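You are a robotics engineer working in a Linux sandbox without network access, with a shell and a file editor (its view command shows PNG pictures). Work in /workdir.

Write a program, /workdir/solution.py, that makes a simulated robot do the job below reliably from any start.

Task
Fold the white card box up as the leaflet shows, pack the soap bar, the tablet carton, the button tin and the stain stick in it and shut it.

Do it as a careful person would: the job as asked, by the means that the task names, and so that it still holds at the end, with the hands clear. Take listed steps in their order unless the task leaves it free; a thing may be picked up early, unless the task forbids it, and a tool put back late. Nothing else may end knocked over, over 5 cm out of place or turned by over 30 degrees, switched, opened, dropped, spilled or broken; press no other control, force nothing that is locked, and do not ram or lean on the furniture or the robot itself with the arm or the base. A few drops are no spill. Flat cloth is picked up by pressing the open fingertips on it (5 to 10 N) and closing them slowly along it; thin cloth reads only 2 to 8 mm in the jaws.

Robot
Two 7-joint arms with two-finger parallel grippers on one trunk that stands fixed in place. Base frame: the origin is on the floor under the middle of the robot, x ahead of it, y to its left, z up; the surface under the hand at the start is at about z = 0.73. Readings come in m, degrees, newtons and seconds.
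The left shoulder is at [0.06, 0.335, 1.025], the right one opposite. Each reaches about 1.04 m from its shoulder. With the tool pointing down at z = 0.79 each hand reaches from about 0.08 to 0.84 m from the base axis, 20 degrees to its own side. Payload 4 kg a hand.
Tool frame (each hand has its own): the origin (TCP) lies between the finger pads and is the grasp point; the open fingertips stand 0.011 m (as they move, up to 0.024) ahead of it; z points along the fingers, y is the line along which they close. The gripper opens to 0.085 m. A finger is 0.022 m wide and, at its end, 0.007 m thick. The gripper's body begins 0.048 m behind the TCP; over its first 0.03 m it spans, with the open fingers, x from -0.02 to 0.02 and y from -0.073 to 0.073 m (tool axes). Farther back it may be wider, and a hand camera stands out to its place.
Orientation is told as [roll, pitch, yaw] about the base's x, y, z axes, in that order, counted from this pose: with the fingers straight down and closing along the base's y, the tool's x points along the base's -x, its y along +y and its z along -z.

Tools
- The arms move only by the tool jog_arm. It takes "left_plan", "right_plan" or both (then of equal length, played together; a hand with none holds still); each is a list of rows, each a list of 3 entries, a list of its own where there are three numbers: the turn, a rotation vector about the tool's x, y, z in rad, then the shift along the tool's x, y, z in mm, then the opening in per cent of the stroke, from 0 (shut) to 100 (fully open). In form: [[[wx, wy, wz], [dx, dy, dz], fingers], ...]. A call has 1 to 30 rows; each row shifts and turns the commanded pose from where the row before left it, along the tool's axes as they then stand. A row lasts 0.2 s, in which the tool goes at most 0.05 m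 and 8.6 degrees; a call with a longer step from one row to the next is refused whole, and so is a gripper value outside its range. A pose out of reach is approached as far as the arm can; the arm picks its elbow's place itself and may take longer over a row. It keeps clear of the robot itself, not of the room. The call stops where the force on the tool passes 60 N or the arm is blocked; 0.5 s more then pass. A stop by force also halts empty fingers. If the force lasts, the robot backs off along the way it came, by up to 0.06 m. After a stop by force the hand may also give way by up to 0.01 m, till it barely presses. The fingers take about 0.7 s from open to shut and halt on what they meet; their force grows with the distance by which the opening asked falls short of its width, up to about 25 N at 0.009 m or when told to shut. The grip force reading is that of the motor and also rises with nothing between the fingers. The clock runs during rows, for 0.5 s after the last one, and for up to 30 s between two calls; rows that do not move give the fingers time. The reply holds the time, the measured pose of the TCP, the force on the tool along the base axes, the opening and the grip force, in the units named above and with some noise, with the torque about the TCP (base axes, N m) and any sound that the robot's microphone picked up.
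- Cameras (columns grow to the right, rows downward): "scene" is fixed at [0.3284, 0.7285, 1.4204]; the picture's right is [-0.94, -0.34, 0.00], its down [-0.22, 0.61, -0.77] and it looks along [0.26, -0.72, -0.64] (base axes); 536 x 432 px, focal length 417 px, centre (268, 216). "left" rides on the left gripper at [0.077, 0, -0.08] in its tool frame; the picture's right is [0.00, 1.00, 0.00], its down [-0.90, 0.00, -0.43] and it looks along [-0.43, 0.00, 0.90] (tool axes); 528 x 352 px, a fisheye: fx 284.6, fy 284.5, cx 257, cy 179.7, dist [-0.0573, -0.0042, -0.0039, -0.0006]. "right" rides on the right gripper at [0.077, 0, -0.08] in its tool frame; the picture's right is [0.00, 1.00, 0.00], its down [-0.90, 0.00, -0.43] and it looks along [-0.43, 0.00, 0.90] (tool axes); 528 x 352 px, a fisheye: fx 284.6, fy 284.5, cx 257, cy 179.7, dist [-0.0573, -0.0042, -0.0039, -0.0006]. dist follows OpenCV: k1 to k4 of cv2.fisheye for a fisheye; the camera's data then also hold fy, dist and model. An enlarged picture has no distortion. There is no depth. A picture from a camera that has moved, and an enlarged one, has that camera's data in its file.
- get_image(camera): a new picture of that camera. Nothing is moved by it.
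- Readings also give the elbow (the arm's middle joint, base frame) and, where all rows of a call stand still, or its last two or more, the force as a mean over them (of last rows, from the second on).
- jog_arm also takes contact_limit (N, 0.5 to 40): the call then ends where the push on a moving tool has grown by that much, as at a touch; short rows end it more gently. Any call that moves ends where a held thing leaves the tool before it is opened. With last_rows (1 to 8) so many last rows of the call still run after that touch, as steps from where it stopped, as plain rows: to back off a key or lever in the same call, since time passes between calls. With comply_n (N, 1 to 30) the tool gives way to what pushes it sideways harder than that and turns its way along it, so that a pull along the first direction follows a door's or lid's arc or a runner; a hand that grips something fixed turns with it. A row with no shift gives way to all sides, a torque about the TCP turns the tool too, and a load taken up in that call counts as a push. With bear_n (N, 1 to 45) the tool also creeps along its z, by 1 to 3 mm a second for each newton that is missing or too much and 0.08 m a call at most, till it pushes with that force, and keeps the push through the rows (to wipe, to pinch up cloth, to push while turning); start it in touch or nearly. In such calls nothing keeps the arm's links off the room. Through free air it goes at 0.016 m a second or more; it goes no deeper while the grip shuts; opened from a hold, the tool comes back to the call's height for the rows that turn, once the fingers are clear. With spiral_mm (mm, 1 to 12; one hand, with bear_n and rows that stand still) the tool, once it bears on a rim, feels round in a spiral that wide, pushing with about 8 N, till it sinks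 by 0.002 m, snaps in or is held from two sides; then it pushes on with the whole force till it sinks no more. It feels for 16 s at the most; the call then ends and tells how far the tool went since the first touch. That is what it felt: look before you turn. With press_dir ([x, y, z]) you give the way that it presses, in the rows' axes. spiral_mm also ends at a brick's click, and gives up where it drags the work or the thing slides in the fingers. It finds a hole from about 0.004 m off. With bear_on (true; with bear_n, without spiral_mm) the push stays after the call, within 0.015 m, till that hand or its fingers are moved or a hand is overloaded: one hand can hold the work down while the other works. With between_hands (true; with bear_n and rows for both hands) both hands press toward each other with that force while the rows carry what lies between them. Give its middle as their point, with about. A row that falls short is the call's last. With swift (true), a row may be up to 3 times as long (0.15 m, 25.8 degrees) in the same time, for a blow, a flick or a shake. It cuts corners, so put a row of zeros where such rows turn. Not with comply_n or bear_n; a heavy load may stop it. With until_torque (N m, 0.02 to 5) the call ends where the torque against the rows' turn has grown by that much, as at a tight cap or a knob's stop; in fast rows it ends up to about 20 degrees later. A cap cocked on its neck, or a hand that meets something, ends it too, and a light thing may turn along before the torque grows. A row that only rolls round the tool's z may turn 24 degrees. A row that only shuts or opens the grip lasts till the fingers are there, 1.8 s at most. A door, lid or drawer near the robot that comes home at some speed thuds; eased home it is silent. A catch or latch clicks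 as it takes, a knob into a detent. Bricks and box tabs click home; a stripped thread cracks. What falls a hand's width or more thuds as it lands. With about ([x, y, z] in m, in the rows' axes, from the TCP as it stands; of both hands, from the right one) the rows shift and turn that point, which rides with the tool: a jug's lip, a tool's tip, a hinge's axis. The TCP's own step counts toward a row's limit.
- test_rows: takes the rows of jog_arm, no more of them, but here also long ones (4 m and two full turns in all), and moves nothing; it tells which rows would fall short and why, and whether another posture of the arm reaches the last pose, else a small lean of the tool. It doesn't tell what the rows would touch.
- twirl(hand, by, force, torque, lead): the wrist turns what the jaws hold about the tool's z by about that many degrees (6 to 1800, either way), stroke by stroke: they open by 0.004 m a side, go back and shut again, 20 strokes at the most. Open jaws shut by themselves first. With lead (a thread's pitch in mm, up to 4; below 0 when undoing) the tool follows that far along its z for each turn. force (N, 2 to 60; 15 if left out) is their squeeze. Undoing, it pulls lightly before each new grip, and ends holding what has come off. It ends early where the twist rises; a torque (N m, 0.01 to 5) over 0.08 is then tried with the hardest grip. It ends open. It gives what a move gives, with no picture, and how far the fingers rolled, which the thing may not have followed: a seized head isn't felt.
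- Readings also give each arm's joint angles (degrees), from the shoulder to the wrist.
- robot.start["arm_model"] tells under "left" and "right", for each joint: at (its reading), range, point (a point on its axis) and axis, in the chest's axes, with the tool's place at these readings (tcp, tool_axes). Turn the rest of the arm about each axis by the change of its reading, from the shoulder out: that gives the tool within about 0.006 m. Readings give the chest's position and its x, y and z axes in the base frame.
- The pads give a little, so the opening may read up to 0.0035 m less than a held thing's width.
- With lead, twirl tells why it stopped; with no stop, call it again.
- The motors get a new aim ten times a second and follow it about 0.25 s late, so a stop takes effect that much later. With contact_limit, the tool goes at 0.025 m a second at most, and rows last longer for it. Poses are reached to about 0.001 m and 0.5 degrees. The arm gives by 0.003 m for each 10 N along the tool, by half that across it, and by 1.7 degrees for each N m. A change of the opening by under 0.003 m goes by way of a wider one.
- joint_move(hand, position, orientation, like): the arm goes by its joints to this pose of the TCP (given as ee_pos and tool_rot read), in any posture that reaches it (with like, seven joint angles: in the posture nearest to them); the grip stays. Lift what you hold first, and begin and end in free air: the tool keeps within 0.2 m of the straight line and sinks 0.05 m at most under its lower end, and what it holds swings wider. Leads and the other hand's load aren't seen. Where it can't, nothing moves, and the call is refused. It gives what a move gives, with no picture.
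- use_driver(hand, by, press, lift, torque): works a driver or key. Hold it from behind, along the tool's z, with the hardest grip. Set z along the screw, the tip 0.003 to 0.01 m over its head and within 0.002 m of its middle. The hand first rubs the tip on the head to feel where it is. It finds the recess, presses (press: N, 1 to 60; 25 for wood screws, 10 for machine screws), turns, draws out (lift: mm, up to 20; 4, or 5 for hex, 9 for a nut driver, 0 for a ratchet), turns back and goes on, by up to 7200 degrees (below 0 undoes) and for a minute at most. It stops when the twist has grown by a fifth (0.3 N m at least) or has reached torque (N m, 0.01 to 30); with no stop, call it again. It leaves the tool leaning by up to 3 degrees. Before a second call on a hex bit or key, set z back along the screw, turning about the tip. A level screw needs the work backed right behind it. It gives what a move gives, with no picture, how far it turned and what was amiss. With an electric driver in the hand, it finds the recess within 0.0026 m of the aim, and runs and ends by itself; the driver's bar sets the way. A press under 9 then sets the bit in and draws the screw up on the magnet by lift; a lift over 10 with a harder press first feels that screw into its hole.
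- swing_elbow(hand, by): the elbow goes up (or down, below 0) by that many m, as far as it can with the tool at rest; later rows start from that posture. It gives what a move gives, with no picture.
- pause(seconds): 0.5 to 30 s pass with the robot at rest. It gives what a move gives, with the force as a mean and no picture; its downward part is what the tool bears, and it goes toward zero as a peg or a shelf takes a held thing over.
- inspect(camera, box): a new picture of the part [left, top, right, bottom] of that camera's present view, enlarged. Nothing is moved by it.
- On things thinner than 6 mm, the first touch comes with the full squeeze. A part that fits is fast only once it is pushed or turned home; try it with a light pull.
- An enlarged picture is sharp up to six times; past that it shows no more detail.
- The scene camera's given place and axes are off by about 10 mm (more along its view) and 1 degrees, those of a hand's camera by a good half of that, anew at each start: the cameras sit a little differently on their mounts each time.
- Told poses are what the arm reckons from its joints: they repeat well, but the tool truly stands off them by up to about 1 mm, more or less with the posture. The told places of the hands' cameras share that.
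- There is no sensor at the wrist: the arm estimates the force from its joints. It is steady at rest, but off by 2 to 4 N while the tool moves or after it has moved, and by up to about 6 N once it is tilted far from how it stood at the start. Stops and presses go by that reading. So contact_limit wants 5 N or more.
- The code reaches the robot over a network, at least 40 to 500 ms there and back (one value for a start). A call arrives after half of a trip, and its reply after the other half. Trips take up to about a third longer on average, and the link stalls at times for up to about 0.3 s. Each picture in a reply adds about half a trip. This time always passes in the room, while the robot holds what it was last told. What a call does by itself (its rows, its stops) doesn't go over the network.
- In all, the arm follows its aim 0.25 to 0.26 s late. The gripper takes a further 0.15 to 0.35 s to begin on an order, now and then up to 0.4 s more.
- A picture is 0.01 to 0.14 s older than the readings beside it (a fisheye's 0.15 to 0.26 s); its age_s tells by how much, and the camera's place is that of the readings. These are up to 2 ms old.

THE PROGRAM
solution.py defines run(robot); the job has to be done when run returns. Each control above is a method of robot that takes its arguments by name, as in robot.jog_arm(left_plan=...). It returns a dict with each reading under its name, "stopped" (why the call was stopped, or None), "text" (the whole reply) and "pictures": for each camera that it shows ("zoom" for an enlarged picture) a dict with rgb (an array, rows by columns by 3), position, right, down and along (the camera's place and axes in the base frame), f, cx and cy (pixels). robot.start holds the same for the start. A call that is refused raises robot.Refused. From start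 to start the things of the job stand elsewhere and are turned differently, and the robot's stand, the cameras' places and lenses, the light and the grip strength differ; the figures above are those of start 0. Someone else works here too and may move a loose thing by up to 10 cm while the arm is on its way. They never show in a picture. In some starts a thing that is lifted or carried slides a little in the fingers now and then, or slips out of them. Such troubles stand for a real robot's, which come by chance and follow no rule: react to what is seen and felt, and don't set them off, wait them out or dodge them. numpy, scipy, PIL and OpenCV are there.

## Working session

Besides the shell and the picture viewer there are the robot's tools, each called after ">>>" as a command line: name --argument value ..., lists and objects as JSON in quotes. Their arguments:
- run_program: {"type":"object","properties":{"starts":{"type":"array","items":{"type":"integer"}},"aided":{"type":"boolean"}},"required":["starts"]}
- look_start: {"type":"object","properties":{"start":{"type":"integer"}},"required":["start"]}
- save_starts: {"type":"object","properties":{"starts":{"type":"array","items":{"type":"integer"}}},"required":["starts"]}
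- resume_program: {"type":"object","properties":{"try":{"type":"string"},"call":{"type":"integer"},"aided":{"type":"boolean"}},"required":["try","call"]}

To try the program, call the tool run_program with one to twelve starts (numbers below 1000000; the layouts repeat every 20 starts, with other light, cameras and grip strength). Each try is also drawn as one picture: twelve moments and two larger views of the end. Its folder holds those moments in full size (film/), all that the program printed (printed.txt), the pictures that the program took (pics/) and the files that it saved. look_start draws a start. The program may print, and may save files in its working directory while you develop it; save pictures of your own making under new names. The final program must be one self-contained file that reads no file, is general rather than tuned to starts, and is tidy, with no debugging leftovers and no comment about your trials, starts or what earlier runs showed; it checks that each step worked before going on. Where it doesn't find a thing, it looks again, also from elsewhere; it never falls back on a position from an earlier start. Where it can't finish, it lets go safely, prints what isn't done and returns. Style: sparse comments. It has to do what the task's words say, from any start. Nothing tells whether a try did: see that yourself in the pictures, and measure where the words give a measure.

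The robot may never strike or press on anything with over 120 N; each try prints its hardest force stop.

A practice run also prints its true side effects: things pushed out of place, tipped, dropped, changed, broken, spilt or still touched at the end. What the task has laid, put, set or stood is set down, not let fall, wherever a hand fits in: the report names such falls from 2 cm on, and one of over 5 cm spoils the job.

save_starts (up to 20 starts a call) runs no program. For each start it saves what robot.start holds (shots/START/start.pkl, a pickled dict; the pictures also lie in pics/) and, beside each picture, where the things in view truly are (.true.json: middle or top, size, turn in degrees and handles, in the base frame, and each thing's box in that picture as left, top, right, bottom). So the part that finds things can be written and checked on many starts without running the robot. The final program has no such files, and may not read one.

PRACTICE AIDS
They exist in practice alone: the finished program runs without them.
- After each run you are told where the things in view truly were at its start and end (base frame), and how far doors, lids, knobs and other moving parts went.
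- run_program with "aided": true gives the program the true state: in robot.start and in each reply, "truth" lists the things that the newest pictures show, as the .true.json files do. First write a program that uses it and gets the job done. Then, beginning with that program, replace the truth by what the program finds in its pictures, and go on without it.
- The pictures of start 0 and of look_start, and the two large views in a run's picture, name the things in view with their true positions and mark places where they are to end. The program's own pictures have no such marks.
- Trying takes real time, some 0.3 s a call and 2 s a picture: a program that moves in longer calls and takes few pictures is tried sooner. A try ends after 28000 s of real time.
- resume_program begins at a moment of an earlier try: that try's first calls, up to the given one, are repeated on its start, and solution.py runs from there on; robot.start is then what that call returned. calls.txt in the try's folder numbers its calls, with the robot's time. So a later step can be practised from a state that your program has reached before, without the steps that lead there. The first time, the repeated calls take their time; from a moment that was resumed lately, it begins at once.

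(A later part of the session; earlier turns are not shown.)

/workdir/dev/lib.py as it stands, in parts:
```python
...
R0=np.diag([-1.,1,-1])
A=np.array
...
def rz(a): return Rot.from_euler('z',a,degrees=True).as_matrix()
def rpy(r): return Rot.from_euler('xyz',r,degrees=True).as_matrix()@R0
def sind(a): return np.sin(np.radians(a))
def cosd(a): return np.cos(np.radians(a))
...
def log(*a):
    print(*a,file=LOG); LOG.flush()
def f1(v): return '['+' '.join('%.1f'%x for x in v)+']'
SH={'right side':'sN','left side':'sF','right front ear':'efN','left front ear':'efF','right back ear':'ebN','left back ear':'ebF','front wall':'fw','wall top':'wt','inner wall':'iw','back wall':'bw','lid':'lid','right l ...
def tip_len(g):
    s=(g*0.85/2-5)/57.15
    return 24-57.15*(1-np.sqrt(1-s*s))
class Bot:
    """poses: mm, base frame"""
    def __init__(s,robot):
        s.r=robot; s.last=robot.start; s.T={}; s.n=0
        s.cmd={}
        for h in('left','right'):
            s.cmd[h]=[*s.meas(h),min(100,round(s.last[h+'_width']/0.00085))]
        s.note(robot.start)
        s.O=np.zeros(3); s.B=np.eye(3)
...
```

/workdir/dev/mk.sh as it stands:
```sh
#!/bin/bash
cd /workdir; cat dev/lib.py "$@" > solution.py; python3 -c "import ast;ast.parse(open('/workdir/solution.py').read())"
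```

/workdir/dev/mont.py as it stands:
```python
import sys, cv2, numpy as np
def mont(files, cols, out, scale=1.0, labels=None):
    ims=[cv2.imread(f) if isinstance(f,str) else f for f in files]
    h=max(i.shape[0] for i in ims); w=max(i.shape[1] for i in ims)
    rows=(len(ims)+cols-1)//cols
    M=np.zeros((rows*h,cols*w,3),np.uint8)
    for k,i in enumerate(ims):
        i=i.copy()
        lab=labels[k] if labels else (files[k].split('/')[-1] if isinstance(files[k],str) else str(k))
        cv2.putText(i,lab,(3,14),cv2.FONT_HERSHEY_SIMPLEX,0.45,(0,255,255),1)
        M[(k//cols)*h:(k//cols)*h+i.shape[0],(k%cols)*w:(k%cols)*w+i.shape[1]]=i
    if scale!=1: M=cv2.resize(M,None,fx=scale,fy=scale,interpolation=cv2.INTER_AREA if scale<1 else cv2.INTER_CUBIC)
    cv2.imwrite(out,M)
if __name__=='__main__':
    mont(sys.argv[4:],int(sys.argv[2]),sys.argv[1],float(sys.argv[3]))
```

>>> run_program --starts '[0,2,5,4]' --aided true

```text
start 0: the program ran to its end; ended at 12 s after 9 calls; force stops 0; side effects: none; picture: runs/005_start0/film.png
truly, at the start (base frame, m): white card box middle [0.584, 0.061, 0.743], turned 180.0 degrees; soap bar middle [0.636, 0.369, 0.752], turned -42.0 degrees; white card box inside top [0.584, 0.059, 0.745], turned 180.0 degrees; tablet carton middle [0.511, 0.387, 0.752], turned -22.0 degrees; button tin middle [0.503, -0.434, 0.751], turned -148.0 degrees; stain stick middle [0.723, -0.371, 0.752], turned -159.0 degrees; white card box right lid wing middle [0.469, -0.163, 0.743], turned to 0.0 degrees (shut 90.0, open 0.0); white card box lid flap middle [0.581, -0.264, 0.743], turned to 0.0 degrees (shut 90.0, open 0.0); white card box lid middle [0.582, -0.16, 0.743], turned to 0.0 degrees (shut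 90.0, open 0.0); white card box right back ear middle [0.46, -0.051, 0.743], turned to 0.0 degrees (shut 90.0, open 0.0); white card box back wall middle [0.583, -0.052, 0.743], turned to -0.0 degrees (shut 90.0, open 0.0); white card box left lid wing middle [0.695, -0.165, 0.743], turned to 0.0 degrees (shut 90.0, open 0.0); laundry kit board middle [0.583, -0.011, 0.736], turned -90.0 degrees; white card box right front ear middle [0.461, 0.174, 0.743], turned to -0.0 degrees (shut 90.0, open 0.0); white card box right side middle [0.46, 0.062, 0.743], turned to 0.0 degrees (shut 90.0, open 0.0); white card box left back ear middle [0.706, -0.053, 0.743], turned to 0.0 degrees (shut 90.0, open 0.0)
truly, at the end (base frame, m): white card box middle [0.584, 0.061, 0.743], turned 180.0 degrees; soap bar middle [0.636, 0.369, 0.752], turned -42.0 degrees; white card box inside top [0.584, 0.059, 0.745], turned 180.0 degrees; tablet carton middle [0.511, 0.387, 0.752], turned -22.0 degrees; button tin middle [0.503, -0.434, 0.751], turned -148.0 degrees; stain stick middle [0.723, -0.371, 0.752], turned -159.0 degrees; white card box right lid wing middle [0.469, -0.163, 0.743], turned to 0.0 degrees (shut 90.0, open 0.0); white card box lid middle [0.582, -0.16, 0.743], turned to 0.0 degrees (shut 90.0, open 0.0); white card box right back ear middle [0.46, -0.051, 0.743], turned to 0.0 degrees (shut 90.0, open 0.0); white card box back wall middle [0.583, -0.052, 0.743], turned to -0.0 degrees (shut 90.0, open 0.0); white card box lid flap middle [0.581, -0.264, 0.743], turned to 0.0 degrees (shut 90.0, open 0.0); white card box right front ear middle [0.461, 0.174, 0.743], turned to -0.0 degrees (shut 90.0, open 0.0); laundry kit board middle [0.583, -0.011, 0.736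], turned -90.0 degrees; white card box right side middle [0.46, 0.062, 0.743], turned to 0.0 degrees (shut 90.0, open 0.0); white card box left lid wing middle [0.695, -0.165, 0.743], turned to 0.0 degrees (shut 90.0, open 0.0); white card box front wall middle [0.584, 0.174, 0.743], turned to -0.0 degrees (shut 90.0, open 0.0)
truly, parts that move: white card box right lid wing turns from 90 (shut) to 0 (open) degrees: 0 at the start, 0 to 0 on the way, 0 at the end; white card box lid flap turns from 90 (shut) to 0 (open) degrees: 0 at the start, 0 to 0 on the way, 0 at the end; white card box lid turns from 90 (shut) to 0 (open) degrees: 0 at the start, 0 to 0 on the way, 0 at the end; white card box right back ear turns from 90 (shut) to 0 (open) degrees: 0 at the start, 0 to 0 on the way, 0 at the end; white card box back wall turns from 90 (shut) to 0 (open) degrees: -0 at the start, -0 to -0 on the way, -0 at the end; white card box left lid wing turns from 90 (shut) to 0 (open) degrees: 0 at the start, 0 to 0 on the way, 0 at the end; white card box right front ear turns from 90 (shut) to 0 (open) degrees: -0 at the start, -0 to -0 on the way, -0 at the end; white card box right side turns from 90 (shut) to 0 (open) degrees: 0 at the start, 0 to 0 on the way, 0 at the end

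start 2: the program ran to its end; ended at 23 s after 16 calls; force stops 0; side effects: kit box is still touched; picture: runs/005_start2/film.png
truly, at the start (base frame, m): white card box middle [0.499, 0.145, 0.743], turned -180.0 degrees; soap bar middle [0.49, 0.459, 0.752], turned -67.0 degrees; white card box inside top [0.499, 0.143, 0.745], turned -180.0 degrees; tablet carton middle [0.349, 0.353, 0.752], turned -48.0 degrees; button tin middle [0.493, -0.251, 0.751], turned -135.0 degrees; stain stick middle [0.59, -0.34, 0.752], turned -172.0 degrees; white card box lid flap middle [0.501, -0.18, 0.743], turned to 0.0 degrees (shut 90.0, open 0.0); white card box lid middle [0.501, -0.077, 0.743], turned to 0.0 degrees (shut 90.0, open 0.0); white card box left lid wing middle [0.613, -0.079, 0.743], turned to 0.0 degrees (shut 90.0, open 0.0); white card box front wall middle [0.498, 0.258, 0.743], turned to -0.0 degrees (shut 90.0, open 0.0); white card box wall top middle [0.498, 0.288, 0.743], turned to -0.0 degrees (shut 90.0, open 0.0); white card box inner wall middle [0.498, 0.317, 0.743], turned to -0.0 degrees (shut 90.0, open 0.0); white card box right lid wing middle [0.388, -0.081, 0.743], turned to 0.0 degrees (shut 90.0, open 0.0); white card box right front ear middle [0.375, 0.256, 0.743], turned to -0.0 degrees (shut 90.0, open 0.0); white card box back wall middle [0.5, 0.031, 0.743], turned to -0.0 degrees (shut 90.0, open 0.0); white card box left front ear middle [0.621, 0.258, 0.743], turned to -0.0 degrees (shut 90.0, open 0.0)
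truly, at the end (base frame, m): white card box middle [0.503, 0.146, 0.743], turned 180.0 degrees; soap bar middle [0.49, 0.459, 0.752], turned -67.0 degrees; white card box inside top [0.503, 0.144, 0.745], turned 180.0 degrees; tablet carton middle [0.35, 0.353, 0.752], turned -48.0 degrees; button tin middle [0.493, -0.251, 0.751], turned -135.0 degrees; stain stick middle [0.59, -0.34, 0.752], turned -172.0 degrees; laundry kit board middle [0.5, 0.073, 0.736], turned -90.0 degrees; white card box back wall middle [0.502, 0.033, 0.743], turned to 0.1 degrees (shut 90.0, open 0.0); white card box right front ear middle [0.381, 0.26, 0.744], turned to 0.0 degrees (shut 90.0, open 0.0); white card box right side middle [0.38, 0.147, 0.744], turned to 0.3 degrees (shut 90.0, open 0.0); white card box left back ear middle [0.625, 0.033, 0.743], turned to 0.0 degrees (shut 90.0, open 0.0); white card box right back ear middle [0.379, 0.035, 0.744], turned to 0.0 degrees (shut 90.0, open 0.0); white card box left side middle [0.626, 0.145, 0.743], turned to 0.0 degrees (shut 90.0, open 0.0); white card box lid middle [0.501, -0.075, 0.743], turned to -0.0 degrees (shut 90.0, open 0.0); white card box front wall middle [0.504, 0.259, 0.743], turned to -0.0 degrees (shut 90.0, open 0.0); white card box left lid wing middle [0.614, -0.08, 0.744], turned to 0.0 degrees (shut 90.0, open 0.0)
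truly, parts that move: white card box lid flap turns from 90 (shut) to 0 (open) degrees: 0 at the start, 0 to 0 on the way, 0 at the end; white card box lid turns from 90 (shut) to 0 (open) degrees: 0 at the start, -0.1 to 0 on the way, -0 at the end; white card box left lid wing turns from 90 (shut) to 0 (open) degrees: 0 at the start, 0 to 0 on the way, 0 at the end; white card box front wall turns from 90 (shut) to 0 (open) degrees: -0 at the start, -0 to -0 on the way, -0 at the end; white card box wall top turns from 90 (shut) to 0 (open) degrees: -0 at the start, -0 to -0 on the way, -0 at the end; white card box inner wall turns from 90 (shut) to 0 (open) degrees: -0 at the start, -0 to -0 on the way, -0 at the end; white card box right lid wing turns from 90 (shut) to 0 (open) degrees: 0 at the start, 0 to 0 on the way, 0 at the end; white card box right front ear turns from 90 (shut) to 0 (open) degrees: -0 at the start, -0 to -0 on the way, 0 at the end

start 5: the program ran to its end; ended at 21 s after 16 calls; force stops 0; side effects: kit box is still touched; picture: runs/005_start5/film.png
truly, at the start (base frame, m): white card box middle [0.509, 0.088, 0.743], turned 176.0 degrees; soap bar middle [0.537, 0.39, 0.752], turned 155.0 degrees; white card box inside top [0.508, 0.087, 0.745], turned 176.0 degrees; tablet carton middle [0.655, 0.366, 0.752], turned -65.0 degrees; button tin middle [0.571, -0.37, 0.751], turned 153.0 degrees; stain stick middle [0.393, -0.324, 0.752], turned -88.0 degrees; white card box lid middle [0.495, -0.133, 0.743], turned to 0.0 degrees (shut 90.0, open 0.0); white card box lid flap middle [0.488, -0.236, 0.743], turned to 0.0 degrees (shut 90.0, open 0.0); white card box left lid wing middle [0.607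, -0.143, 0.743], turned to 0.0 degrees (shut 90.0, open 0.0); white card box right lid wing middle [0.382, -0.129, 0.743], turned to 0.0 degrees (shut 90.0, open 0.0); white card box back wall middle [0.501, -0.025, 0.743], turned to -0.0 degrees (shut 90.0, open 0.0); white card box inner wall middle [0.519, 0.261, 0.743], turned to 0.0 degrees (shut 90.0, open 0.0); white card box wall top middle [0.517, 0.231, 0.743], turned to -0.0 degrees (shut 90.0, open 0.0); white card box left back ear middle [0.624, -0.032, 0.743], turned to 0.0 degrees (shut 90.0, open 0.0); white card box right front ear middle [0.393, 0.208, 0.743], turned to -0.0 degrees (shut 90.0, open 0.0); white card box front wall middle [0.516, 0.201, 0.743], turned to -0.0 degrees (shut 90.0, open 0.0)
truly, at the end (base frame, m): white card box middle [0.51, 0.09, 0.743], turned 176.0 degrees; soap bar middle [0.537, 0.39, 0.752], turned 155.0 degrees; white card box inside top [0.51, 0.088, 0.745], turned 176.0 degrees; tablet carton middle [0.655, 0.366, 0.752], turned -65.0 degrees; button tin middle [0.571, -0.37, 0.751], turned 153.0 degrees; stain stick middle [0.393, -0.324, 0.752], turned -88.0 degrees; laundry kit board middle [0.499, 0.034, 0.736], turned -90.0 degrees; white card box back wall middle [0.503, -0.023, 0.743], turned to 0.1 degrees (shut 90.0, open 0.0); white card box right front ear middle [0.394, 0.21, 0.744], turned to 0.0 degrees (shut 90.0, open 0.0); white card box right side middle [0.387, 0.097, 0.743], turned to 0.0 degrees (shut 90.0, open 0.0); white card box left back ear middle [0.626, -0.03, 0.743], turned to 0.1 degrees (shut 90.0, open 0.0); white card box right back ear middle [0.38, -0.015, 0.744], turned to 0.1 degrees (shut 90.0, open 0.0); white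 card box left side middle [0.633, 0.082, 0.743], turned to 0.0 degrees (shut 90.0, open 0.0); white card box lid middle [0.496, -0.131, 0.743], turned to -0.0 degrees (shut 90.0, open 0.0); white card box front wall middle [0.517, 0.203, 0.743], turned to -0.0 degrees (shut 90.0, open 0.0); white card box wall top middle [0.519, 0.233, 0.743], turned to -0.0 degrees (shut 90.0, open 0.0)
truly, parts that move: white card box lid turns from 90 (shut) to 0 (open) degrees: 0 at the start, 0 to 0 on the way, -0 at the end; white card box lid flap turns from 90 (shut) to 0 (open) degrees: 0 at the start, 0 to 0 on the way, 0 at the end; white card box left lid wing turns from 90 (shut) to 0 (open) degrees: 0 at the start, 0 to 0 on the way, 0 at the end; white card box right lid wing turns from 90 (shut) to 0 (open) degrees: 0 at the start, 0 to 0 on the way, 0 at the end; white card box back wall turns from 90 (shut) to 0 (open) degrees: -0 at the start, -0 to 0.1 on the way, 0.1 at the end; white card box inner wall turns from 90 (shut) to 0 (open) degrees: 0 at the start, 0 to 0 on the way, 0 at the end; white card box wall top turns from 90 (shut) to 0 (open) degrees: -0 at the start, -0 to -0 on the way, -0 at the end; white card box left back ear turns from 90 (shut) to 0 (open) degrees: 0 at the start, 0 to 0.1 on the way, 0.1 at the end

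start 4: the program ran to its end; ended at 23 s after 16 calls; force stops 0; side effects: kit box is still touched; picture: runs/005_start4/film.png
truly, at the start (base frame, m): white card box middle [0.539, 0.039, 0.743], turned 180.0 degrees; soap bar middle [0.562, 0.374, 0.752], turned -28.0 degrees; white card box inside top [0.539, 0.038, 0.745], turned 180.0 degrees; tablet carton middle [0.395, 0.239, 0.752], turned -137.0 degrees; button tin middle [0.666, -0.415, 0.751], turned 5.0 degrees; stain stick middle [0.576, -0.426, 0.752], turned 93.0 degrees; white card box lid middle [0.538, -0.182, 0.743], turned to 0.0 degrees (shut 90.0, open 0.0); white card box right front ear middle [0.417, 0.152, 0.743], turned to -0.0 degrees (shut 90.0, open 0.0); white card box right lid wing middle [0.426, -0.185, 0.743], turned to 0.0 degrees (shut 90.0, open 0.0); white card box lid flap middle [0.538, -0.286, 0.743], turned to 0.0 degrees (shut 90.0, open 0.0); white card box right side middle [0.416, 0.04, 0.743], turned to 0.0 degrees (shut 90.0, open 0.0); white card box front wall middle [0.54, 0.152, 0.743], turned to -0.0 degrees (shut 90.0, open 0.0); white card box back wall middle [0.539, -0.074, 0.743], turned to -0.0 degrees (shut 90.0, open 0.0); white card box wall top middle [0.54, 0.182, 0.743], turned to -0.0 degrees (shut 90.0, open 0.0); white card box inner wall middle [0.54, 0.212, 0.743], turned to -0.0 degrees (shut 90.0, open 0.0); white card box left lid wing middle [0.651, -0.186, 0.743], turned to 0.0 degrees (shut 90.0, open 0.0)
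truly, at the end (base frame, m): white card box middle [0.54, 0.04, 0.743], turned 180.0 degrees; soap bar middle [0.562, 0.374, 0.752], turned -28.0 degrees; white card box inside top [0.54, 0.038, 0.745], turned 180.0 degrees; tablet carton middle [0.395, 0.239, 0.752], turned -137.0 degrees; button tin middle [0.666, -0.415, 0.751], turned 5.0 degrees; stain stick middle [0.576, -0.426, 0.752], turned 93.0 degrees; laundry kit board middle [0.539, -0.032, 0.736], turned -90.0 degrees; white card box back wall middle [0.54, -0.073, 0.743], turned to 0.0 degrees (shut 90.0, open 0.0); white card box right front ear middle [0.417, 0.153, 0.744], turned to 0.0 degrees (shut 90.0, open 0.0); white card box right side middle [0.417, 0.04, 0.743], turned to 0.0 degrees (shut 90.0, open 0.0); white card box right back ear middle [0.417, -0.072, 0.744], turned to 0.1 degrees (shut 90.0, open 0.0); white card box left back ear middle [0.663, -0.073, 0.743], turned to 0.0 degrees (shut 90.0, open 0.0); white card box left side middle [0.663, 0.04, 0.743], turned to 0.0 degrees (shut 90.0, open 0.0); white card box lid middle [0.54, -0.181, 0.743], turned to -0.0 degrees (shut 90.0, open 0.0); white card box front wall middle [0.54, 0.153, 0.743], turned to -0.0 degrees (shut 90.0, open 0.0); white card box wall top middle [0.54, 0.183, 0.743], turned to -0.0 degrees (shut 90.0, open 0.0)
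truly, parts that move: white card box lid turns from 90 (shut) to 0 (open) degrees: 0 at the start, 0 to 0 on the way, -0 at the end; white card box right front ear turns from 90 (shut) to 0 (open) degrees: -0 at the start, -0 to -0 on the way, 0 at the end; white card box right lid wing turns from 90 (shut) to 0 (open) degrees: 0 at the start, 0 to 0 on the way, 0 at the end; white card box lid flap turns from 90 (shut) to 0 (open) degrees: 0 at the start, 0 to 0 on the way, 0 at the end; white card box right side turns from 90 (shut) to 0 (open) degrees: 0 at the start, 0 to 0 on the way, 0 at the end; white card box front wall turns from 90 (shut) to 0 (open) degrees: -0 at the start, -0 to -0 on the way, -0 at the end; white card box back wall turns from 90 (shut) to 0 (open) degrees: -0 at the start, -0 to -0 on the way, 0 at the end; white card box wall top turns from 90 (shut) to 0 (open) degrees: -0 at the start, -0 to -0 on the way, -0 at the end
```

```bash
cd /workdir; ls -lt --time-style=full-iso runs | head -5; for d in $(ls -d runs/* | sort -V | tail -4); do echo $d; cat $d/log.txt | sed 's/efN.*|/|/'; done
```

```text
total 28
drwxr-xr-x 4 agent agent 4096 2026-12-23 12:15:29.082429666 +0000 005_start2
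drwxr-xr-x 4 agent agent 4096 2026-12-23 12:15:26.346429550 +0000 005_start4
drwxr-xr-x 4 agent agent 4096 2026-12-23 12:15:20.346429297 +0000 005_start5
drwxr-xr-x 4 agent agent 4096 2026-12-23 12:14:29.122427136 +0000 005_start0
runs/005_start0
  #0 t=0 start sN=0 | box [0.0 0.0 1.0] 180.0 0
      left  tip [-104.8 59.0 212.9] err [-0.2 -0.4 -0.1] [0.1 0.0 -0.1] F [1.2 1.2 0.3] w85.1
      right  tip [-62.2 -211.6 134.0] err [-0.2 -0.1 -0.2] [0.1 0.0 -0.1] F [-0.3 0.9 0.4] w0.0
(array([ 519.8, -150.1,  899.8]), array([[-9.99998477e-01,  1.74532571e-03,  3.04617110e-06],
       [ 1.74532837e-03,  9.99996954e-01,  1.74532571e-03],
       [-2.11758237e-22,  1.74532837e-03, -9.99998477e-01]]))
      left  tip [-104.8 59.0 212.9] err [-0.2 -0.4 -0.1] [0.1 0.0 -0.1] F [2.3 0.5 1.1] w85.1
      right  tip [-62.2 -211.7 147.8] err [-0.2 -0.1 -0.1] [0.1 0.0 -0.1] F [-0.3 1.2 0.4] w84.8
(array([ 519.8, -150.1,  899.9]), array([[-9.99998477e-01,  1.74532571e-03,  3.04617110e-06],
       [ 1.74532837e-03,  9.99996954e-01,  1.74532571e-03],
       [-2.11758237e-22,  1.74532837e-03, -9.99998477e-01]]))
   !! None ['right hand out of reach, approached as far as the arm can: row 11 (row 11: joint 6, 7 at its end (1 is at the shoulder); short by 0.001 m and 8.0 degrees)']
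      left  tip [-104.8 59.0 212.9] err [-0.2 -0.4 -0.1] [0.1 0.0 -0.1] F [1.7 1.5 0.2] w85.1
      right  tip [-63.1 -211.6 148.2] err [0.0 0.0 0.0] [-0.0 -0.0 0.0] F [-1.0 0.4 -0.3] w84.8
(array([ 518.9, -150. ,  900.3]), array([[-2.62189179e-01, -9.65010615e-01,  3.36853619e-03],
       [-9.65016494e-01,  2.62187581e-01, -9.15211027e-04],
       [ 4.33680869e-19, -3.49065142e-03, -9.99993908e-01]]))
   !! None ['right hand out of reach, approached as far as the arm can: row 1 (row 1: joint 6, 7 at its end (1 is at the shoulder); short by 0.002 m and 7.0 degrees)']
      left  tip [-104.8 59.0 212.9] err [-0.2 -0.4 -0.1] [0.1 0.0 -0.1] F [2.4 1.4 -0.5] w85.1
      right  tip [-63.8 -211.1 136.5] err [0.0 0.0 0.0] [-0.0 0.0 0.0] F [0.5 -0.5 -1.7] w42.2
(array([ 518.1, -149.5,  900.2]), array([[-2.55445758e-01, -9.66810136e-01,  5.06225229e-03],
       [-9.66823389e-01,  2.55442256e-01, -1.33750475e-03],
       [ 4.33680869e-19, -5.23596383e-03, -9.99986292e-01]]))
runs/005_start2
  #0 t=0 start | box [0.0 0.0 1.0] -180.0 0
off in box [11.  0.  0.]
      left  tip [-165.9 59.7 0.3] err [0.1 -0.3 0.3] [-0.0 -0.1 -0.1] F [1.3 0.1 1.6] w0.0
      left  tip [-160.3 59.7 0.1] err [0.7 -0.3 -0.2] [0.0 -0.1 0.0] F [-0.1 -0.3 0.7] w0.0
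  #4 t=7  sN=0 sF=0 | box [0.0 0.0 1.0] -180.0 0
      left  tip [-159.2 59.9 0.7] err [-0.2 -0.1 0.4] [-0.0 -0.1 -0.1] F [-1.8 -1.0 0.9] w0.0
  #5 t=8  sN=0 sF=0 | box [1.0 -0.0 1.0] -180.0 0
      left  tip [-157.8 60.9 0.4] err [-0.7 0.8 0.1] [0.2 0.1 -0.1] F [-3.0 0.4 1.5] w0.0
  #6 t=9  sN=0 sF=0 | box [2.0 1.0 1.0] -180.0 0
      left  tip [-157.3 61.0 0.4] err [-2.2 0.9 0.1] [0.2 0.2 -0.1] F [-5.3 0.5 1.1] w0.0
  #7 t=9  sN=0 sF=0 | box [2.0 1.0 1.0] -180.0 0
      left  tip [-156.6 61.4 2.7] err [-1.9 1.3 -1.6] [0.3 0.3 -0.1] F [-4.6 0.8 -2.1] w0.0
  #8 t=10  sN=2 sF=0 | box [3.0 1.0 1.0] 180.0 0
      left  tip [-155.1 61.1 8.2] err [-1.9 1.1 -1.1] [0.2 0.3 -0.1] F [-3.7 -0.3 -3.0] w0.0
  #9 t=12  sN=6 sF=0 | box [4.0 1.0 1.0] 180.0 0
      left  tip [-149.0 59.7 14.6] err [1.0 -0.3 0.3] [0.0 -0.1 0.0] F [0.9 -1.0 -1.9] w0.0
  #10 t=13  sN=0 sF=0 | box [4.0 1.0 1.0] 180.0 0
      left  tip [-139.3 59.6 24.4] err [0.7 -0.4 0.1] [-0.0 -0.1 -0.1] F [-0.8 -0.9 -1.3] w0.0
  #11 t=14  sN=0 sF=0 | box [4.0 1.0 1.0] 180.0 0
      left  tip [-124.4 59.5 30.4] err [0.6 -0.5 0.1] [-0.0 -0.1 -0.1] F [-0.5 1.3 -1.2] w0.0
  #12 t=16  sN=0 sF=0 | box [4.0 1.0 1.0] 180.0 0
      left  tip [-109.8 59.5 30.4] err [0.2 -0.5 0.1] [-0.0 -0.1 -0.1] F [-2.2 -1.7 -1.7] w0.0
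  #13 t=18  sN=0 sF=0 | box [4.0 1.0 1.0] 180.0 0
  #14 t=18 up sN=0 sF=0 | box [4.0 1.0 1.0] 180.0 0
  #15 t=20 released sN=0 sF=0 | box [4.0 1.0 1.0] 180.0 0
  #16 t=23  sN=0 sF=0 | box [4.0 1.0 1.0] 180.0 0
      right  tip [3.2 -63.8 2.8] err [3.1 1.0 -3.2] [0.5 -0.5 0.0] F [-0.5 -0.4 16.0] w0.0
runs/005_start4
  #0 t=0 start sN=0 | box [0.0 0.0 1.0] 180.0 0
off in box [-1.70000000e+01  3.77475828e-15  0.00000000e+00]
      left  tip [-137.3 59.4 2.5] err [0.6 -0.5 2.5] [-0.1 -0.3 0.1] F [1.7 -0.3 5.6] w33.9
      left  tip [-133.0 59.6 1.6] err [-0.1 -0.4 1.3] [0.0 -0.3 0.1] F [0.9 0.7 3.1] w34.5
  #4 t=7  sN=0 sF=0 | box [0.0 0.0 1.0] 180.0 0
      left  tip [-132.2 59.2 1.6] err [-1.2 -0.8 1.3] [0.0 0.0 0.1] F [0.0 1.2 3.7] w34.5
  #5 t=8  sN=-0 sF=0 | box [0.0 0.0 1.0] 180.0 0
      left  tip [-131.0 59.6 2.6] err [-1.9 -0.4 2.3] [0.0 0.2 -0.0] F [-3.0 1.3 5.0] w34.5
  #6 t=9  sN=-0 sF=0 | box [0.0 0.0 1.0] 180.0 0
      left  tip [-129.6 59.6 2.7] err [-2.5 -0.4 2.4] [0.0 0.3 -0.0] F [-3.8 1.6 6.9] w34.5
  #7 t=10  sN=-0 sF=0 | box [1.0 0.0 1.0] 180.0 0
      left  tip [-126.7 60.3 3.2] err [-0.2 0.3 -1.0] [0.0 0.0 0.1] F [-0.7 0.4 -0.9] w33.6
  #8 t=11  sN=0 sF=0 | box [1.0 0.0 1.0] 180.0 0
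      left  tip [-124.7 59.3 9.2] err [0.2 -0.7 -0.0] [-0.1 -0.1 0.1] F [0.3 -2.1 -1.9] w33.6
  #9 t=12  sN=0 sF=0 | box [1.0 1.0 1.0] 180.0 0
      left  tip [-122.2 60.0 13.9] err [-0.3 0.0 -0.3] [0.0 -0.1 0.1] F [1.5 0.2 0.1] w33.6
  #10 t=13  sN=0 sF=0 | box [1.0 1.0 1.0] 180.0 0
      left  tip [-112.3 59.8 24.0] err [-0.4 -0.1 -0.2] [-0.1 -0.1 0.1] F [-0.2 -0.5 -0.7] w33.6
  #11 t=14  sN=0 sF=0 | box [1.0 1.0 1.0] 180.0 0
      left  tip [-97.3 59.6 29.9] err [-0.3 -0.4 -0.3] [0.0 0.0 0.1] F [-1.1 -0.4 0.4] w33.6
  #12 t=16  sN=0 sF=0 | box [1.0 1.0 1.0] 180.0 0
      left  tip [-82.4 59.7 29.4] err [-0.4 -0.3 -0.8] [0.0 0.0 0.1] F [-0.4 1.1 -0.9] w33.6
  #13 t=18  sN=0 sF=0 | box [1.0 1.0 1.0] 180.0 0
  #14 t=18 up sN=0 sF=0 | box [1.0 1.0 1.0] 180.0 0
  #15 t=19 released sN=0 sF=0 | box [1.0 1.0 1.0] 180.0 0
  #16 t=22  sN=0 sF=0 | box [1.0 1.0 1.0] 180.0 0
      right  tip [1.3 -64.3 3.3] err [1.2 0.5 -2.7] [0.3 -0.2 0.2] F [-3.7 -1.8 15.0] w0.0
runs/005_start5
  #0 t=0 start | box [0.0 0.0 1.0] 176.0 0
off in box [ 7.00000000e+00 -1.55431223e-15  0.00000000e+00]
      left  tip [-162.4 60.6 0.2] err [-0.4 0.5 0.2] [0.1 -0.0 -0.1] F [0.9 0.2 0.6] w0.0
      left  tip [-157.4 61.1 0.6] err [-0.4 1.0 0.3] [0.1 0.1 -0.1] F [-0.2 0.4 0.1] w0.0
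  #4 t=7  sN=0 sF=0 | box [-0.1 1.0 1.0] 176.0 0
      left  tip [-155.0 60.5 1.1] err [0.1 0.5 0.8] [0.1 0.1 -0.1] F [-1.2 -0.1 0.1] w0.0
  #5 t=8  sN=0 sF=0 | box [-0.1 1.0 1.0] 176.0 0
      left  tip [-154.2 60.4 1.8] err [-1.1 0.4 1.5] [0.1 0.1 -0.1] F [-2.8 0.4 4.1] w0.0
  #6 t=8  sN=-0 sF=0 | box [-0.1 1.0 1.0] 176.0 0
      left  tip [-152.4 60.5 2.3] err [-1.3 0.4 2.0] [0.2 0.2 -0.1] F [-4.4 0.7 5.6] w0.0
  #7 t=9  sN=-0 sF=0 | box [-0.1 1.0 1.0] 176.0 0
      left  tip [-150.3 60.4 3.5] err [0.3 0.3 -0.8] [0.1 0.1 -0.1] F [-0.2 0.5 -1.3] w0.0
  #8 t=10  sN=0 sF=0 | box [-0.1 1.0 1.0] 176.0 0
      left  tip [-149.0 60.2 9.1] err [-0.0 0.2 -0.2] [0.1 -0.0 -0.1] F [-0.2 0.4 -2.3] w0.0
  #9 t=11  sN=0 sF=0 | box [-0.1 1.0 1.0] 176.0 0
      left  tip [-145.6 60.5 14.2] err [0.4 0.5 -0.1] [0.1 -0.0 -0.1] F [-0.5 0.2 -2.6] w0.0
  #10 t=12  sN=0 sF=0 | box [-0.1 1.0 1.0] 176.0 0
      left  tip [-136.3 60.7 24.0] err [-0.3 0.6 -0.3] [0.1 -0.0 -0.1] F [-0.9 -0.8 -1.7] w0.0
  #11 t=14  sN=0 sF=0 | box [-0.1 1.0 1.0] 176.0 0
      left  tip [-121.0 60.3 30.5] err [0.0 0.3 0.2] [0.1 -0.0 -0.1] F [-1.1 -0.2 -0.4] w0.0
  #12 t=15  sN=0 sF=0 | box [-0.1 1.0 1.0] 176.0 0
      left  tip [-106.5 60.5 30.3] err [-0.4 0.4 0.0] [0.1 0.1 -0.1] F [-1.5 -1.4 -0.8] w0.0
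  #13 t=17  sN=0 sF=0 | box [0.9 1.1 1.0] 176.0 0
  #14 t=17 up sN=0 sF=0 | box [0.9 1.1 1.0] 176.0 0
  #15 t=18 released sN=0 sF=0 | box [0.9 1.1 1.0] 176.0 0
  #16 t=21  sN=0 sF=0 | box [0.9 2.1 1.0] 176.0 0
      right  tip [1.4 -63.6 3.4] err [1.3 1.3 -2.6] [0.3 -0.3 0.0] F [0.7 -2.8 14.7] w0.0
```

```bash
cd /workdir; python3 dev/mont.py v/a.png 2 1.5 runs/005_start0/pics/*zoom.png; cat runs/005_start0/pics/*zoom.json | head -c 300
```

```text
{"position": [0.4031, 0.1986, 1.0003], "right": [0.0011, 0.503, -0.8643], "down": [0.9032, 0.3705, 0.2168], "along": [0.4293, -0.7808, -0.454], "f": 352.0, "cx": 281.0, "cy": 331.4, "age_s": 0.17}{"position": [0.4031, 0.1986, 1.0003], "right": [0.001, 0.5029, -0.8643], "down": [0.9032, 0.3705, 0.216
```

View /workdir/v/a.png

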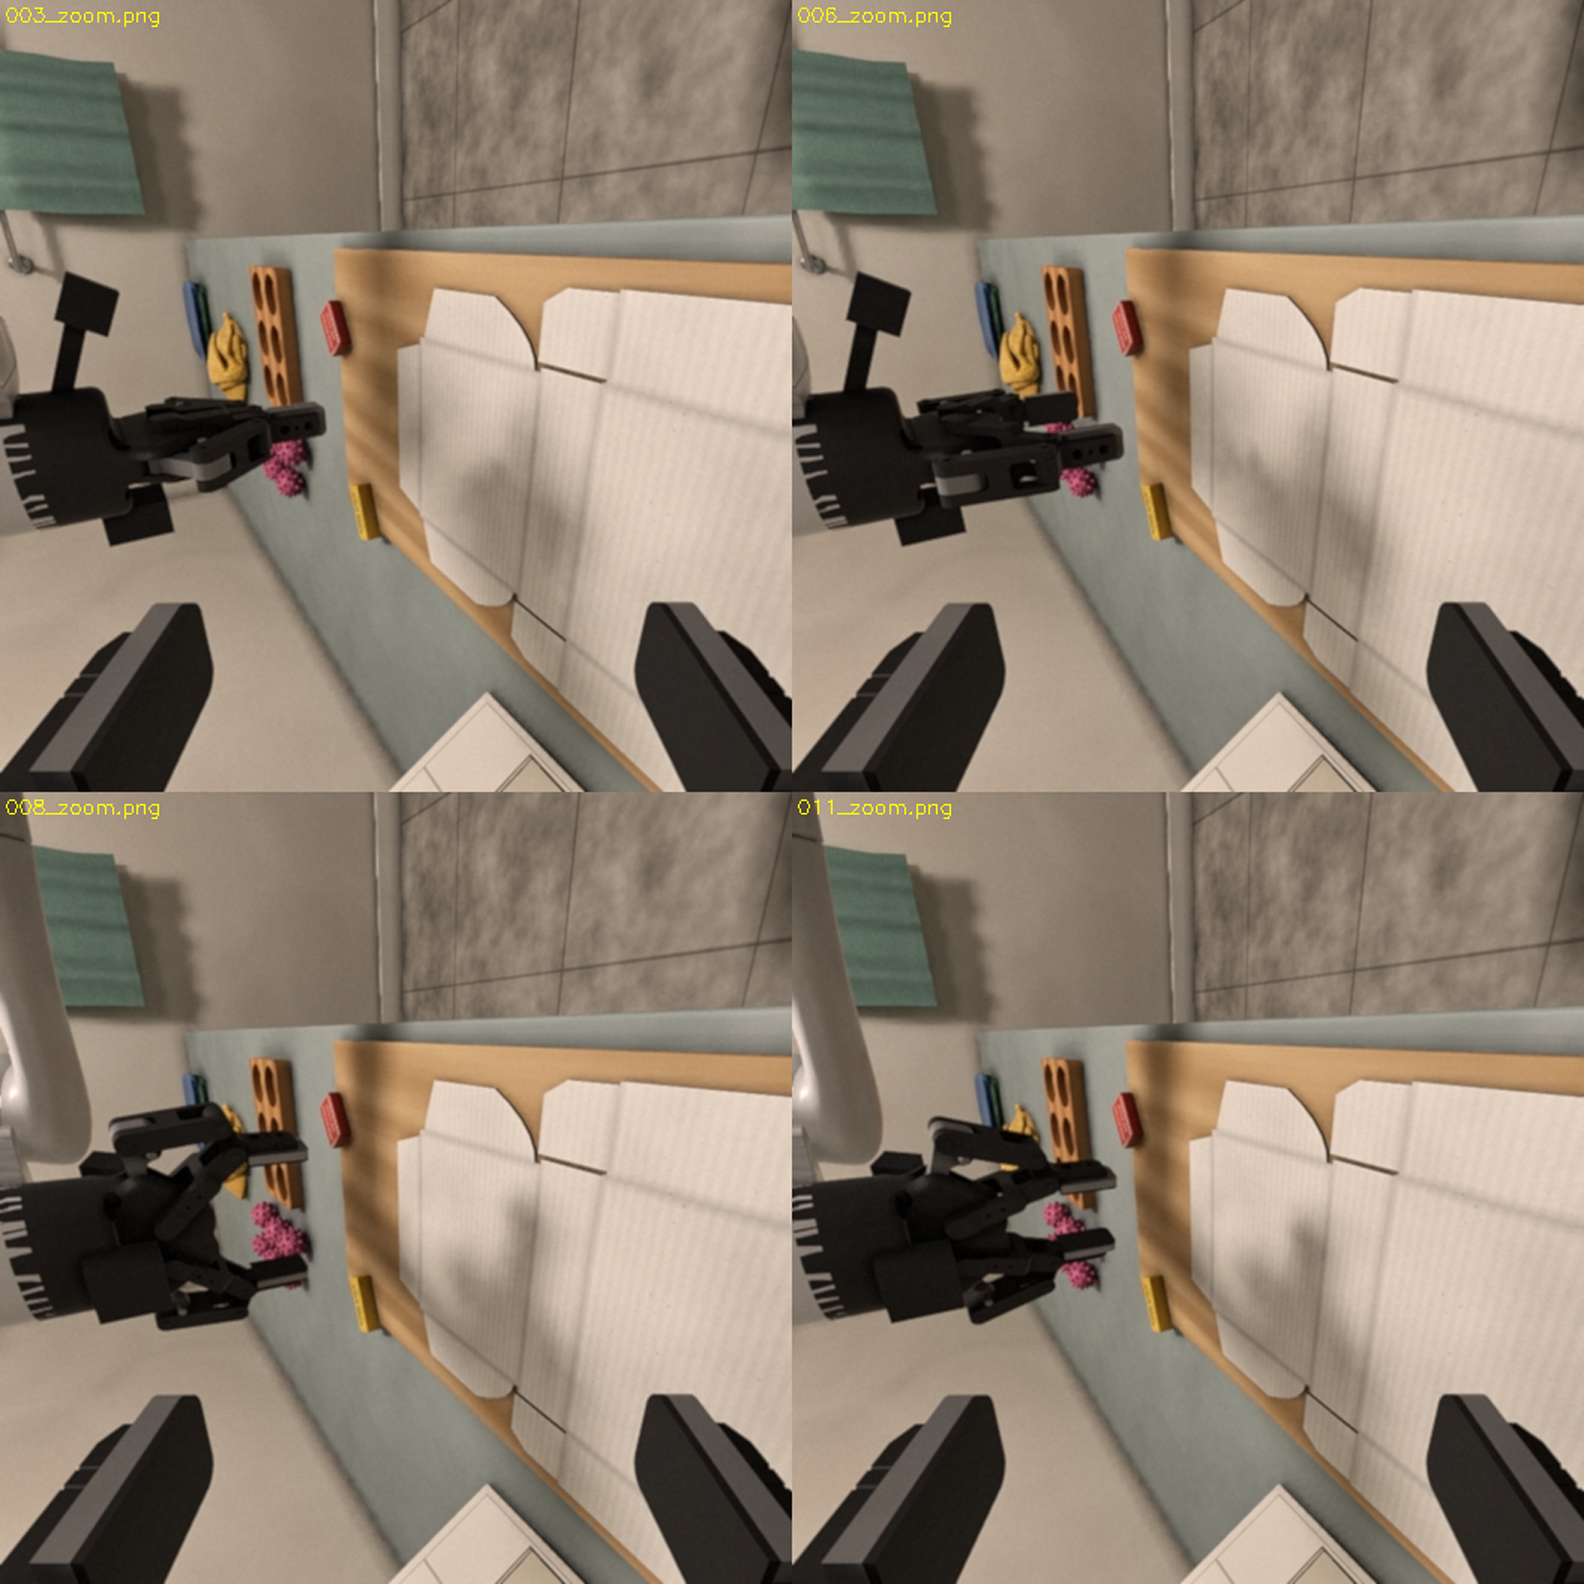

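```bash
cd /workdir; python3 - <<'E'
s=open('dev/lib.py').read()
a=s.index('class Bot:')
head=s[:a]
body='''
def ori(yaw,lean):
    return Rot.from_rotvec([lean[1],-lean[0],0],degrees=True).as_matrix()@rz(yaw)@R0
class Bot:
    """state of a hand: [x y z yaw leanx leany grip], mm, base frame"""
    def __init__(s,robot):
        s.r=robot; s.last=robot.start; s.T={}; s.n=0
        s.cmd={}
        for h in('left','right'):
            s.cmd[h]=A([0,0,0,0,0,0,min(100,round(s.last[h+'_width']/0.00085))],float)
            j7=s.last[h+'_joint angles'][6]
            s.cmd[h][3]=(150-j7)*(1 if h=='left' else -1)
            s.sync(h)
        s.note(robot.start)
        s.O=np.zeros(3); s.yaw=0; s.B=np.eye(3)
    def sync(s,h):
        p,R=s.meas(h); z=R[:,2]; t=np.degrees(np.arccos(min(1,-z[2]))); lean=z[:2]/max(1e-9,np.hypot(*z[:2]))*t
        x=(Rot.from_rotvec([-lean[1],lean[0],0],degrees=True).as_matrix()@R)[:,0]
        yaw=np.degrees(np.arctan2(-x[1],-x[0])); y0=s.cmd[h][3]
        s.cmd[h][:6]=[*p,y0+(yaw-y0+180)%360-180,*lean]
    def meas(s,h): return A(s.last[h+'_ee_pos'])*1000,rpy(s.last[h+'_tool_rot'])
    def Rof(s,h): return ori(s.cmd[h][3],s.cmd[h][4:6])
    def note(s,r):
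        s.seen=set()
        for t in r.get('truth',[]): s.T[t['name']]=t; s.seen.add(t['name'])
    def call(s,name,**k):
        r=getattr(s.r,name)(**k); s.n+=1
        if 'left_ee_pos' in r: s.last=r
        s.note(r)
        return r
    def true_frame(s):
        t=s.T['white card box']; s.O=A(t['centre'])*1000.; s.O[2]=742.
        yaw=t['yaw']%360-180
        a=s.T.get('white card box lid flap')
        if a and 'white card box lid flap' in s.seen and abs(a['centre'][2]-0.743)<0.003:
            d=A(t['centre'])-A(a['centre']); yaw=-np.degrees(np.arctan2(d[0],d[1]))
        s.yaw=yaw; s.B=rz(yaw)
    def ang(s,k):
        return s.T['white card box '+{v:q for q,v in SH.items()}[k]]['now']
    def state(s,tag='',only=None):
        o=[]
        for k,v in SH.items():
            n='white card box '+k
            if n in s.seen and abs(s.T[n]['now'])>0.5 and (only is None or v in only): o.append('%s=%.0f'%(v,s.T[n]['now']))
        b=s.T['white card box']
        log('  #%d t=%.0f'%(s.n,s.last['time_s']),tag,' '.join(o),'| box','[%.0f %.0f %.0f]'%tuple(s.B.T@(A(b['centre'])*1000-s.O)),'%.0f'%(b['yaw']%360-180),b.get('tilt') or '')
    def hand(s,h,tag=''):
        p,R=s.meas(h); g=s.last[h+'_width']/0.00085
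        tip=s.B.T@(p+R[:,2]*tip_len(g)-s.O)
        e=s.B.T@(p-s.cmd[h][:3])
        log('     ',h[0],tag,'tip',f1(tip),'err',f1(e),'F',f1(s.last[h+'_contact_force']),'w%.1f'%(s.last[h+'_width']*1000))
    def pose(s,tip,yaw,lean=(0,0),g=0,off=(0,0,0)):
        """hand state for a fingertip point given in the box frame"""
        lean=s.B[:2,:2]@A(lean,float); R=ori(yaw+s.yaw,lean)
        return A([*(s.O+s.B@A(tip,float)-R@(A(off,float)+A([0,0,tip_len(g)]))),yaw+s.yaw,*lean,g])
    def rows(s,h,way,step,turn):
        out=[]; a=s.cmd[h]
        for b in way:
            d=b-a
            n=int(max(np.linalg.norm(d[:3])/step,(abs(d[3])*1.02+np.linalg.norm(d[4:6]))/turn)+0.999) or 1
            out+=[a+d*i/n for i in range(1,n+1)]; a=b
        return out
    def play(s,ways,step=45,turn=8.4,**opt):
        rows={h:s.rows(h,w,step,turn) for h,w in ways.items()}
        n=max(map(len,rows.values()))
        for h in rows: rows[h]+=[rows[h][-1]]*(n-len(rows[h]))
        for a in range(0,n,30):
            plans={}
            for h in rows:
                p,R=s.cmd[h][:3],s.Rof(h); pl=[]
                for b in rows[h][a:a+30]:
                    q,Q=b[:3],ori(b[3],b[4:6])
                    pl.append([Rot.from_matrix(R.T@Q).as_rotvec().tolist(),(R.T@(q-p)).tolist(),float(np.clip(b[6],0,100))]); p,R=q,Q
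                plans[h+'_plan']=pl; s.cmd[h]=b.copy()
            r=s.call('jog_arm',**plans,**opt)
            extra=[l for l in r['text'].split('\\n') if not any(l.startswith(x) for x in('time_s','left_','right_','chest','truth')) and 'joints allow' not in l]
            if extra or r['stopped']: log('   !!',r['stopped'],extra)
            if r['stopped'] or any('out of reach' in l for l in extra):
                for h in rows: s.sync(h)
                break
        return r
    def go(s,h,*way,**k): return s.play({h:list(way)},**k)
    def moved(s,h,d,g=None):
        a=s.cmd[h].copy(); a[:3]+=s.B@A(d,float)
        if g is not None: a[6]=g
        return a
    def shift(s,h,d,g=None,**k): return s.go(h,s.moved(h,d,g),**k)
    def still(s,h,n=3,g=None,**k): return s.go(h,*[s.moved(h,[0,0,0],g)]*n,**k)
    def snap(s,name,centre=(0,0,30),half=170,cam='scene'):
        if cam=='scene':
            c=s.r.start['pictures'].get(cam)
            if c is None: c=s.scene=getattr(s,'scene',None) or s.call('get_image',camera='scene')['pictures']['scene']
            d=(s.O+s.B@A(centre,float))/1000-c['position']; z=d@c['along']
            u=c['cx']+c['f']*(d@c['right'])/z; v=c['cy']+c['f']*(d@c['down'])/z; w=half/1000*c['f']/z
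            r=s.call('inspect',camera=cam,box=[int(max(0,u-w)),int(max(0,v-w)),int(min(535,u+w)),int(min(431,v+w))])['pictures']['zoom']
        else: r=s.call('get_image',camera=cam)['pictures'][cam]
        cv2.imwrite('s%03d_%s.png'%(s.n,name),r['rgb'][:,:,::-1])
        s.state(name)
'''
open('dev/lib.py','w').write(head+body)
E
cat > dev/e3.py <<'E'
def run(robot):
    b=Bot(robot); b.true_frame(); b.state('start')
    key=round(b.O[1])
    tilt={88:5,39:12}.get(key,8)
    P=lambda x,z,t=tilt: b.pose([x,45,z],270,(t,0),100,(0,-42.5,0))
    log(ori(270,(0,0))@A([0,-42.5,0]))
    H=lambda z: b.pose([0,-68,z],-180,(0,20),0)
    b.play({'right':[H(100),H(3)],'left':[P(-156,100),P(-156,5)]})
    b.shift('right',[0,0,-4]); b.hand('right')
    b.go('left',P(-156,0.5)); b.hand('left')
    for x in(-150,-148,-146,-144):
        b.go('left',P(x,0.8),step=2); b.hand('left'); b.state()
        if b.last['left_contact_force'][0]<-3: break
    for d in([0.5,0,4],[1.5,0,5],[3,0,5],[10,0,6],[15,0,5]):
        b.shift('left',d,step=3); b.hand('left'); b.state()
    for th in(70,90,110,130,150):
        r=32
        pt=lambda a: (-96.5-r*cosd(a)-1.5*sind(a),1.5+r*sind(a)-1.5*cosd(a))
        b.go('left',P(*pt(th)),step=10); b.hand('left'); b.state('at %d'%th)
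        if th==130: b.snap('up',half=200)
        b.go('left',P(-140,30),step=20); b.state('released')
        b.call('pause',seconds=1); b.state()
    b.call('pause',seconds=5); b.state()
    b.hand('right')
E
dev/mk.sh dev/e3.py
```

```text
(no output)
```

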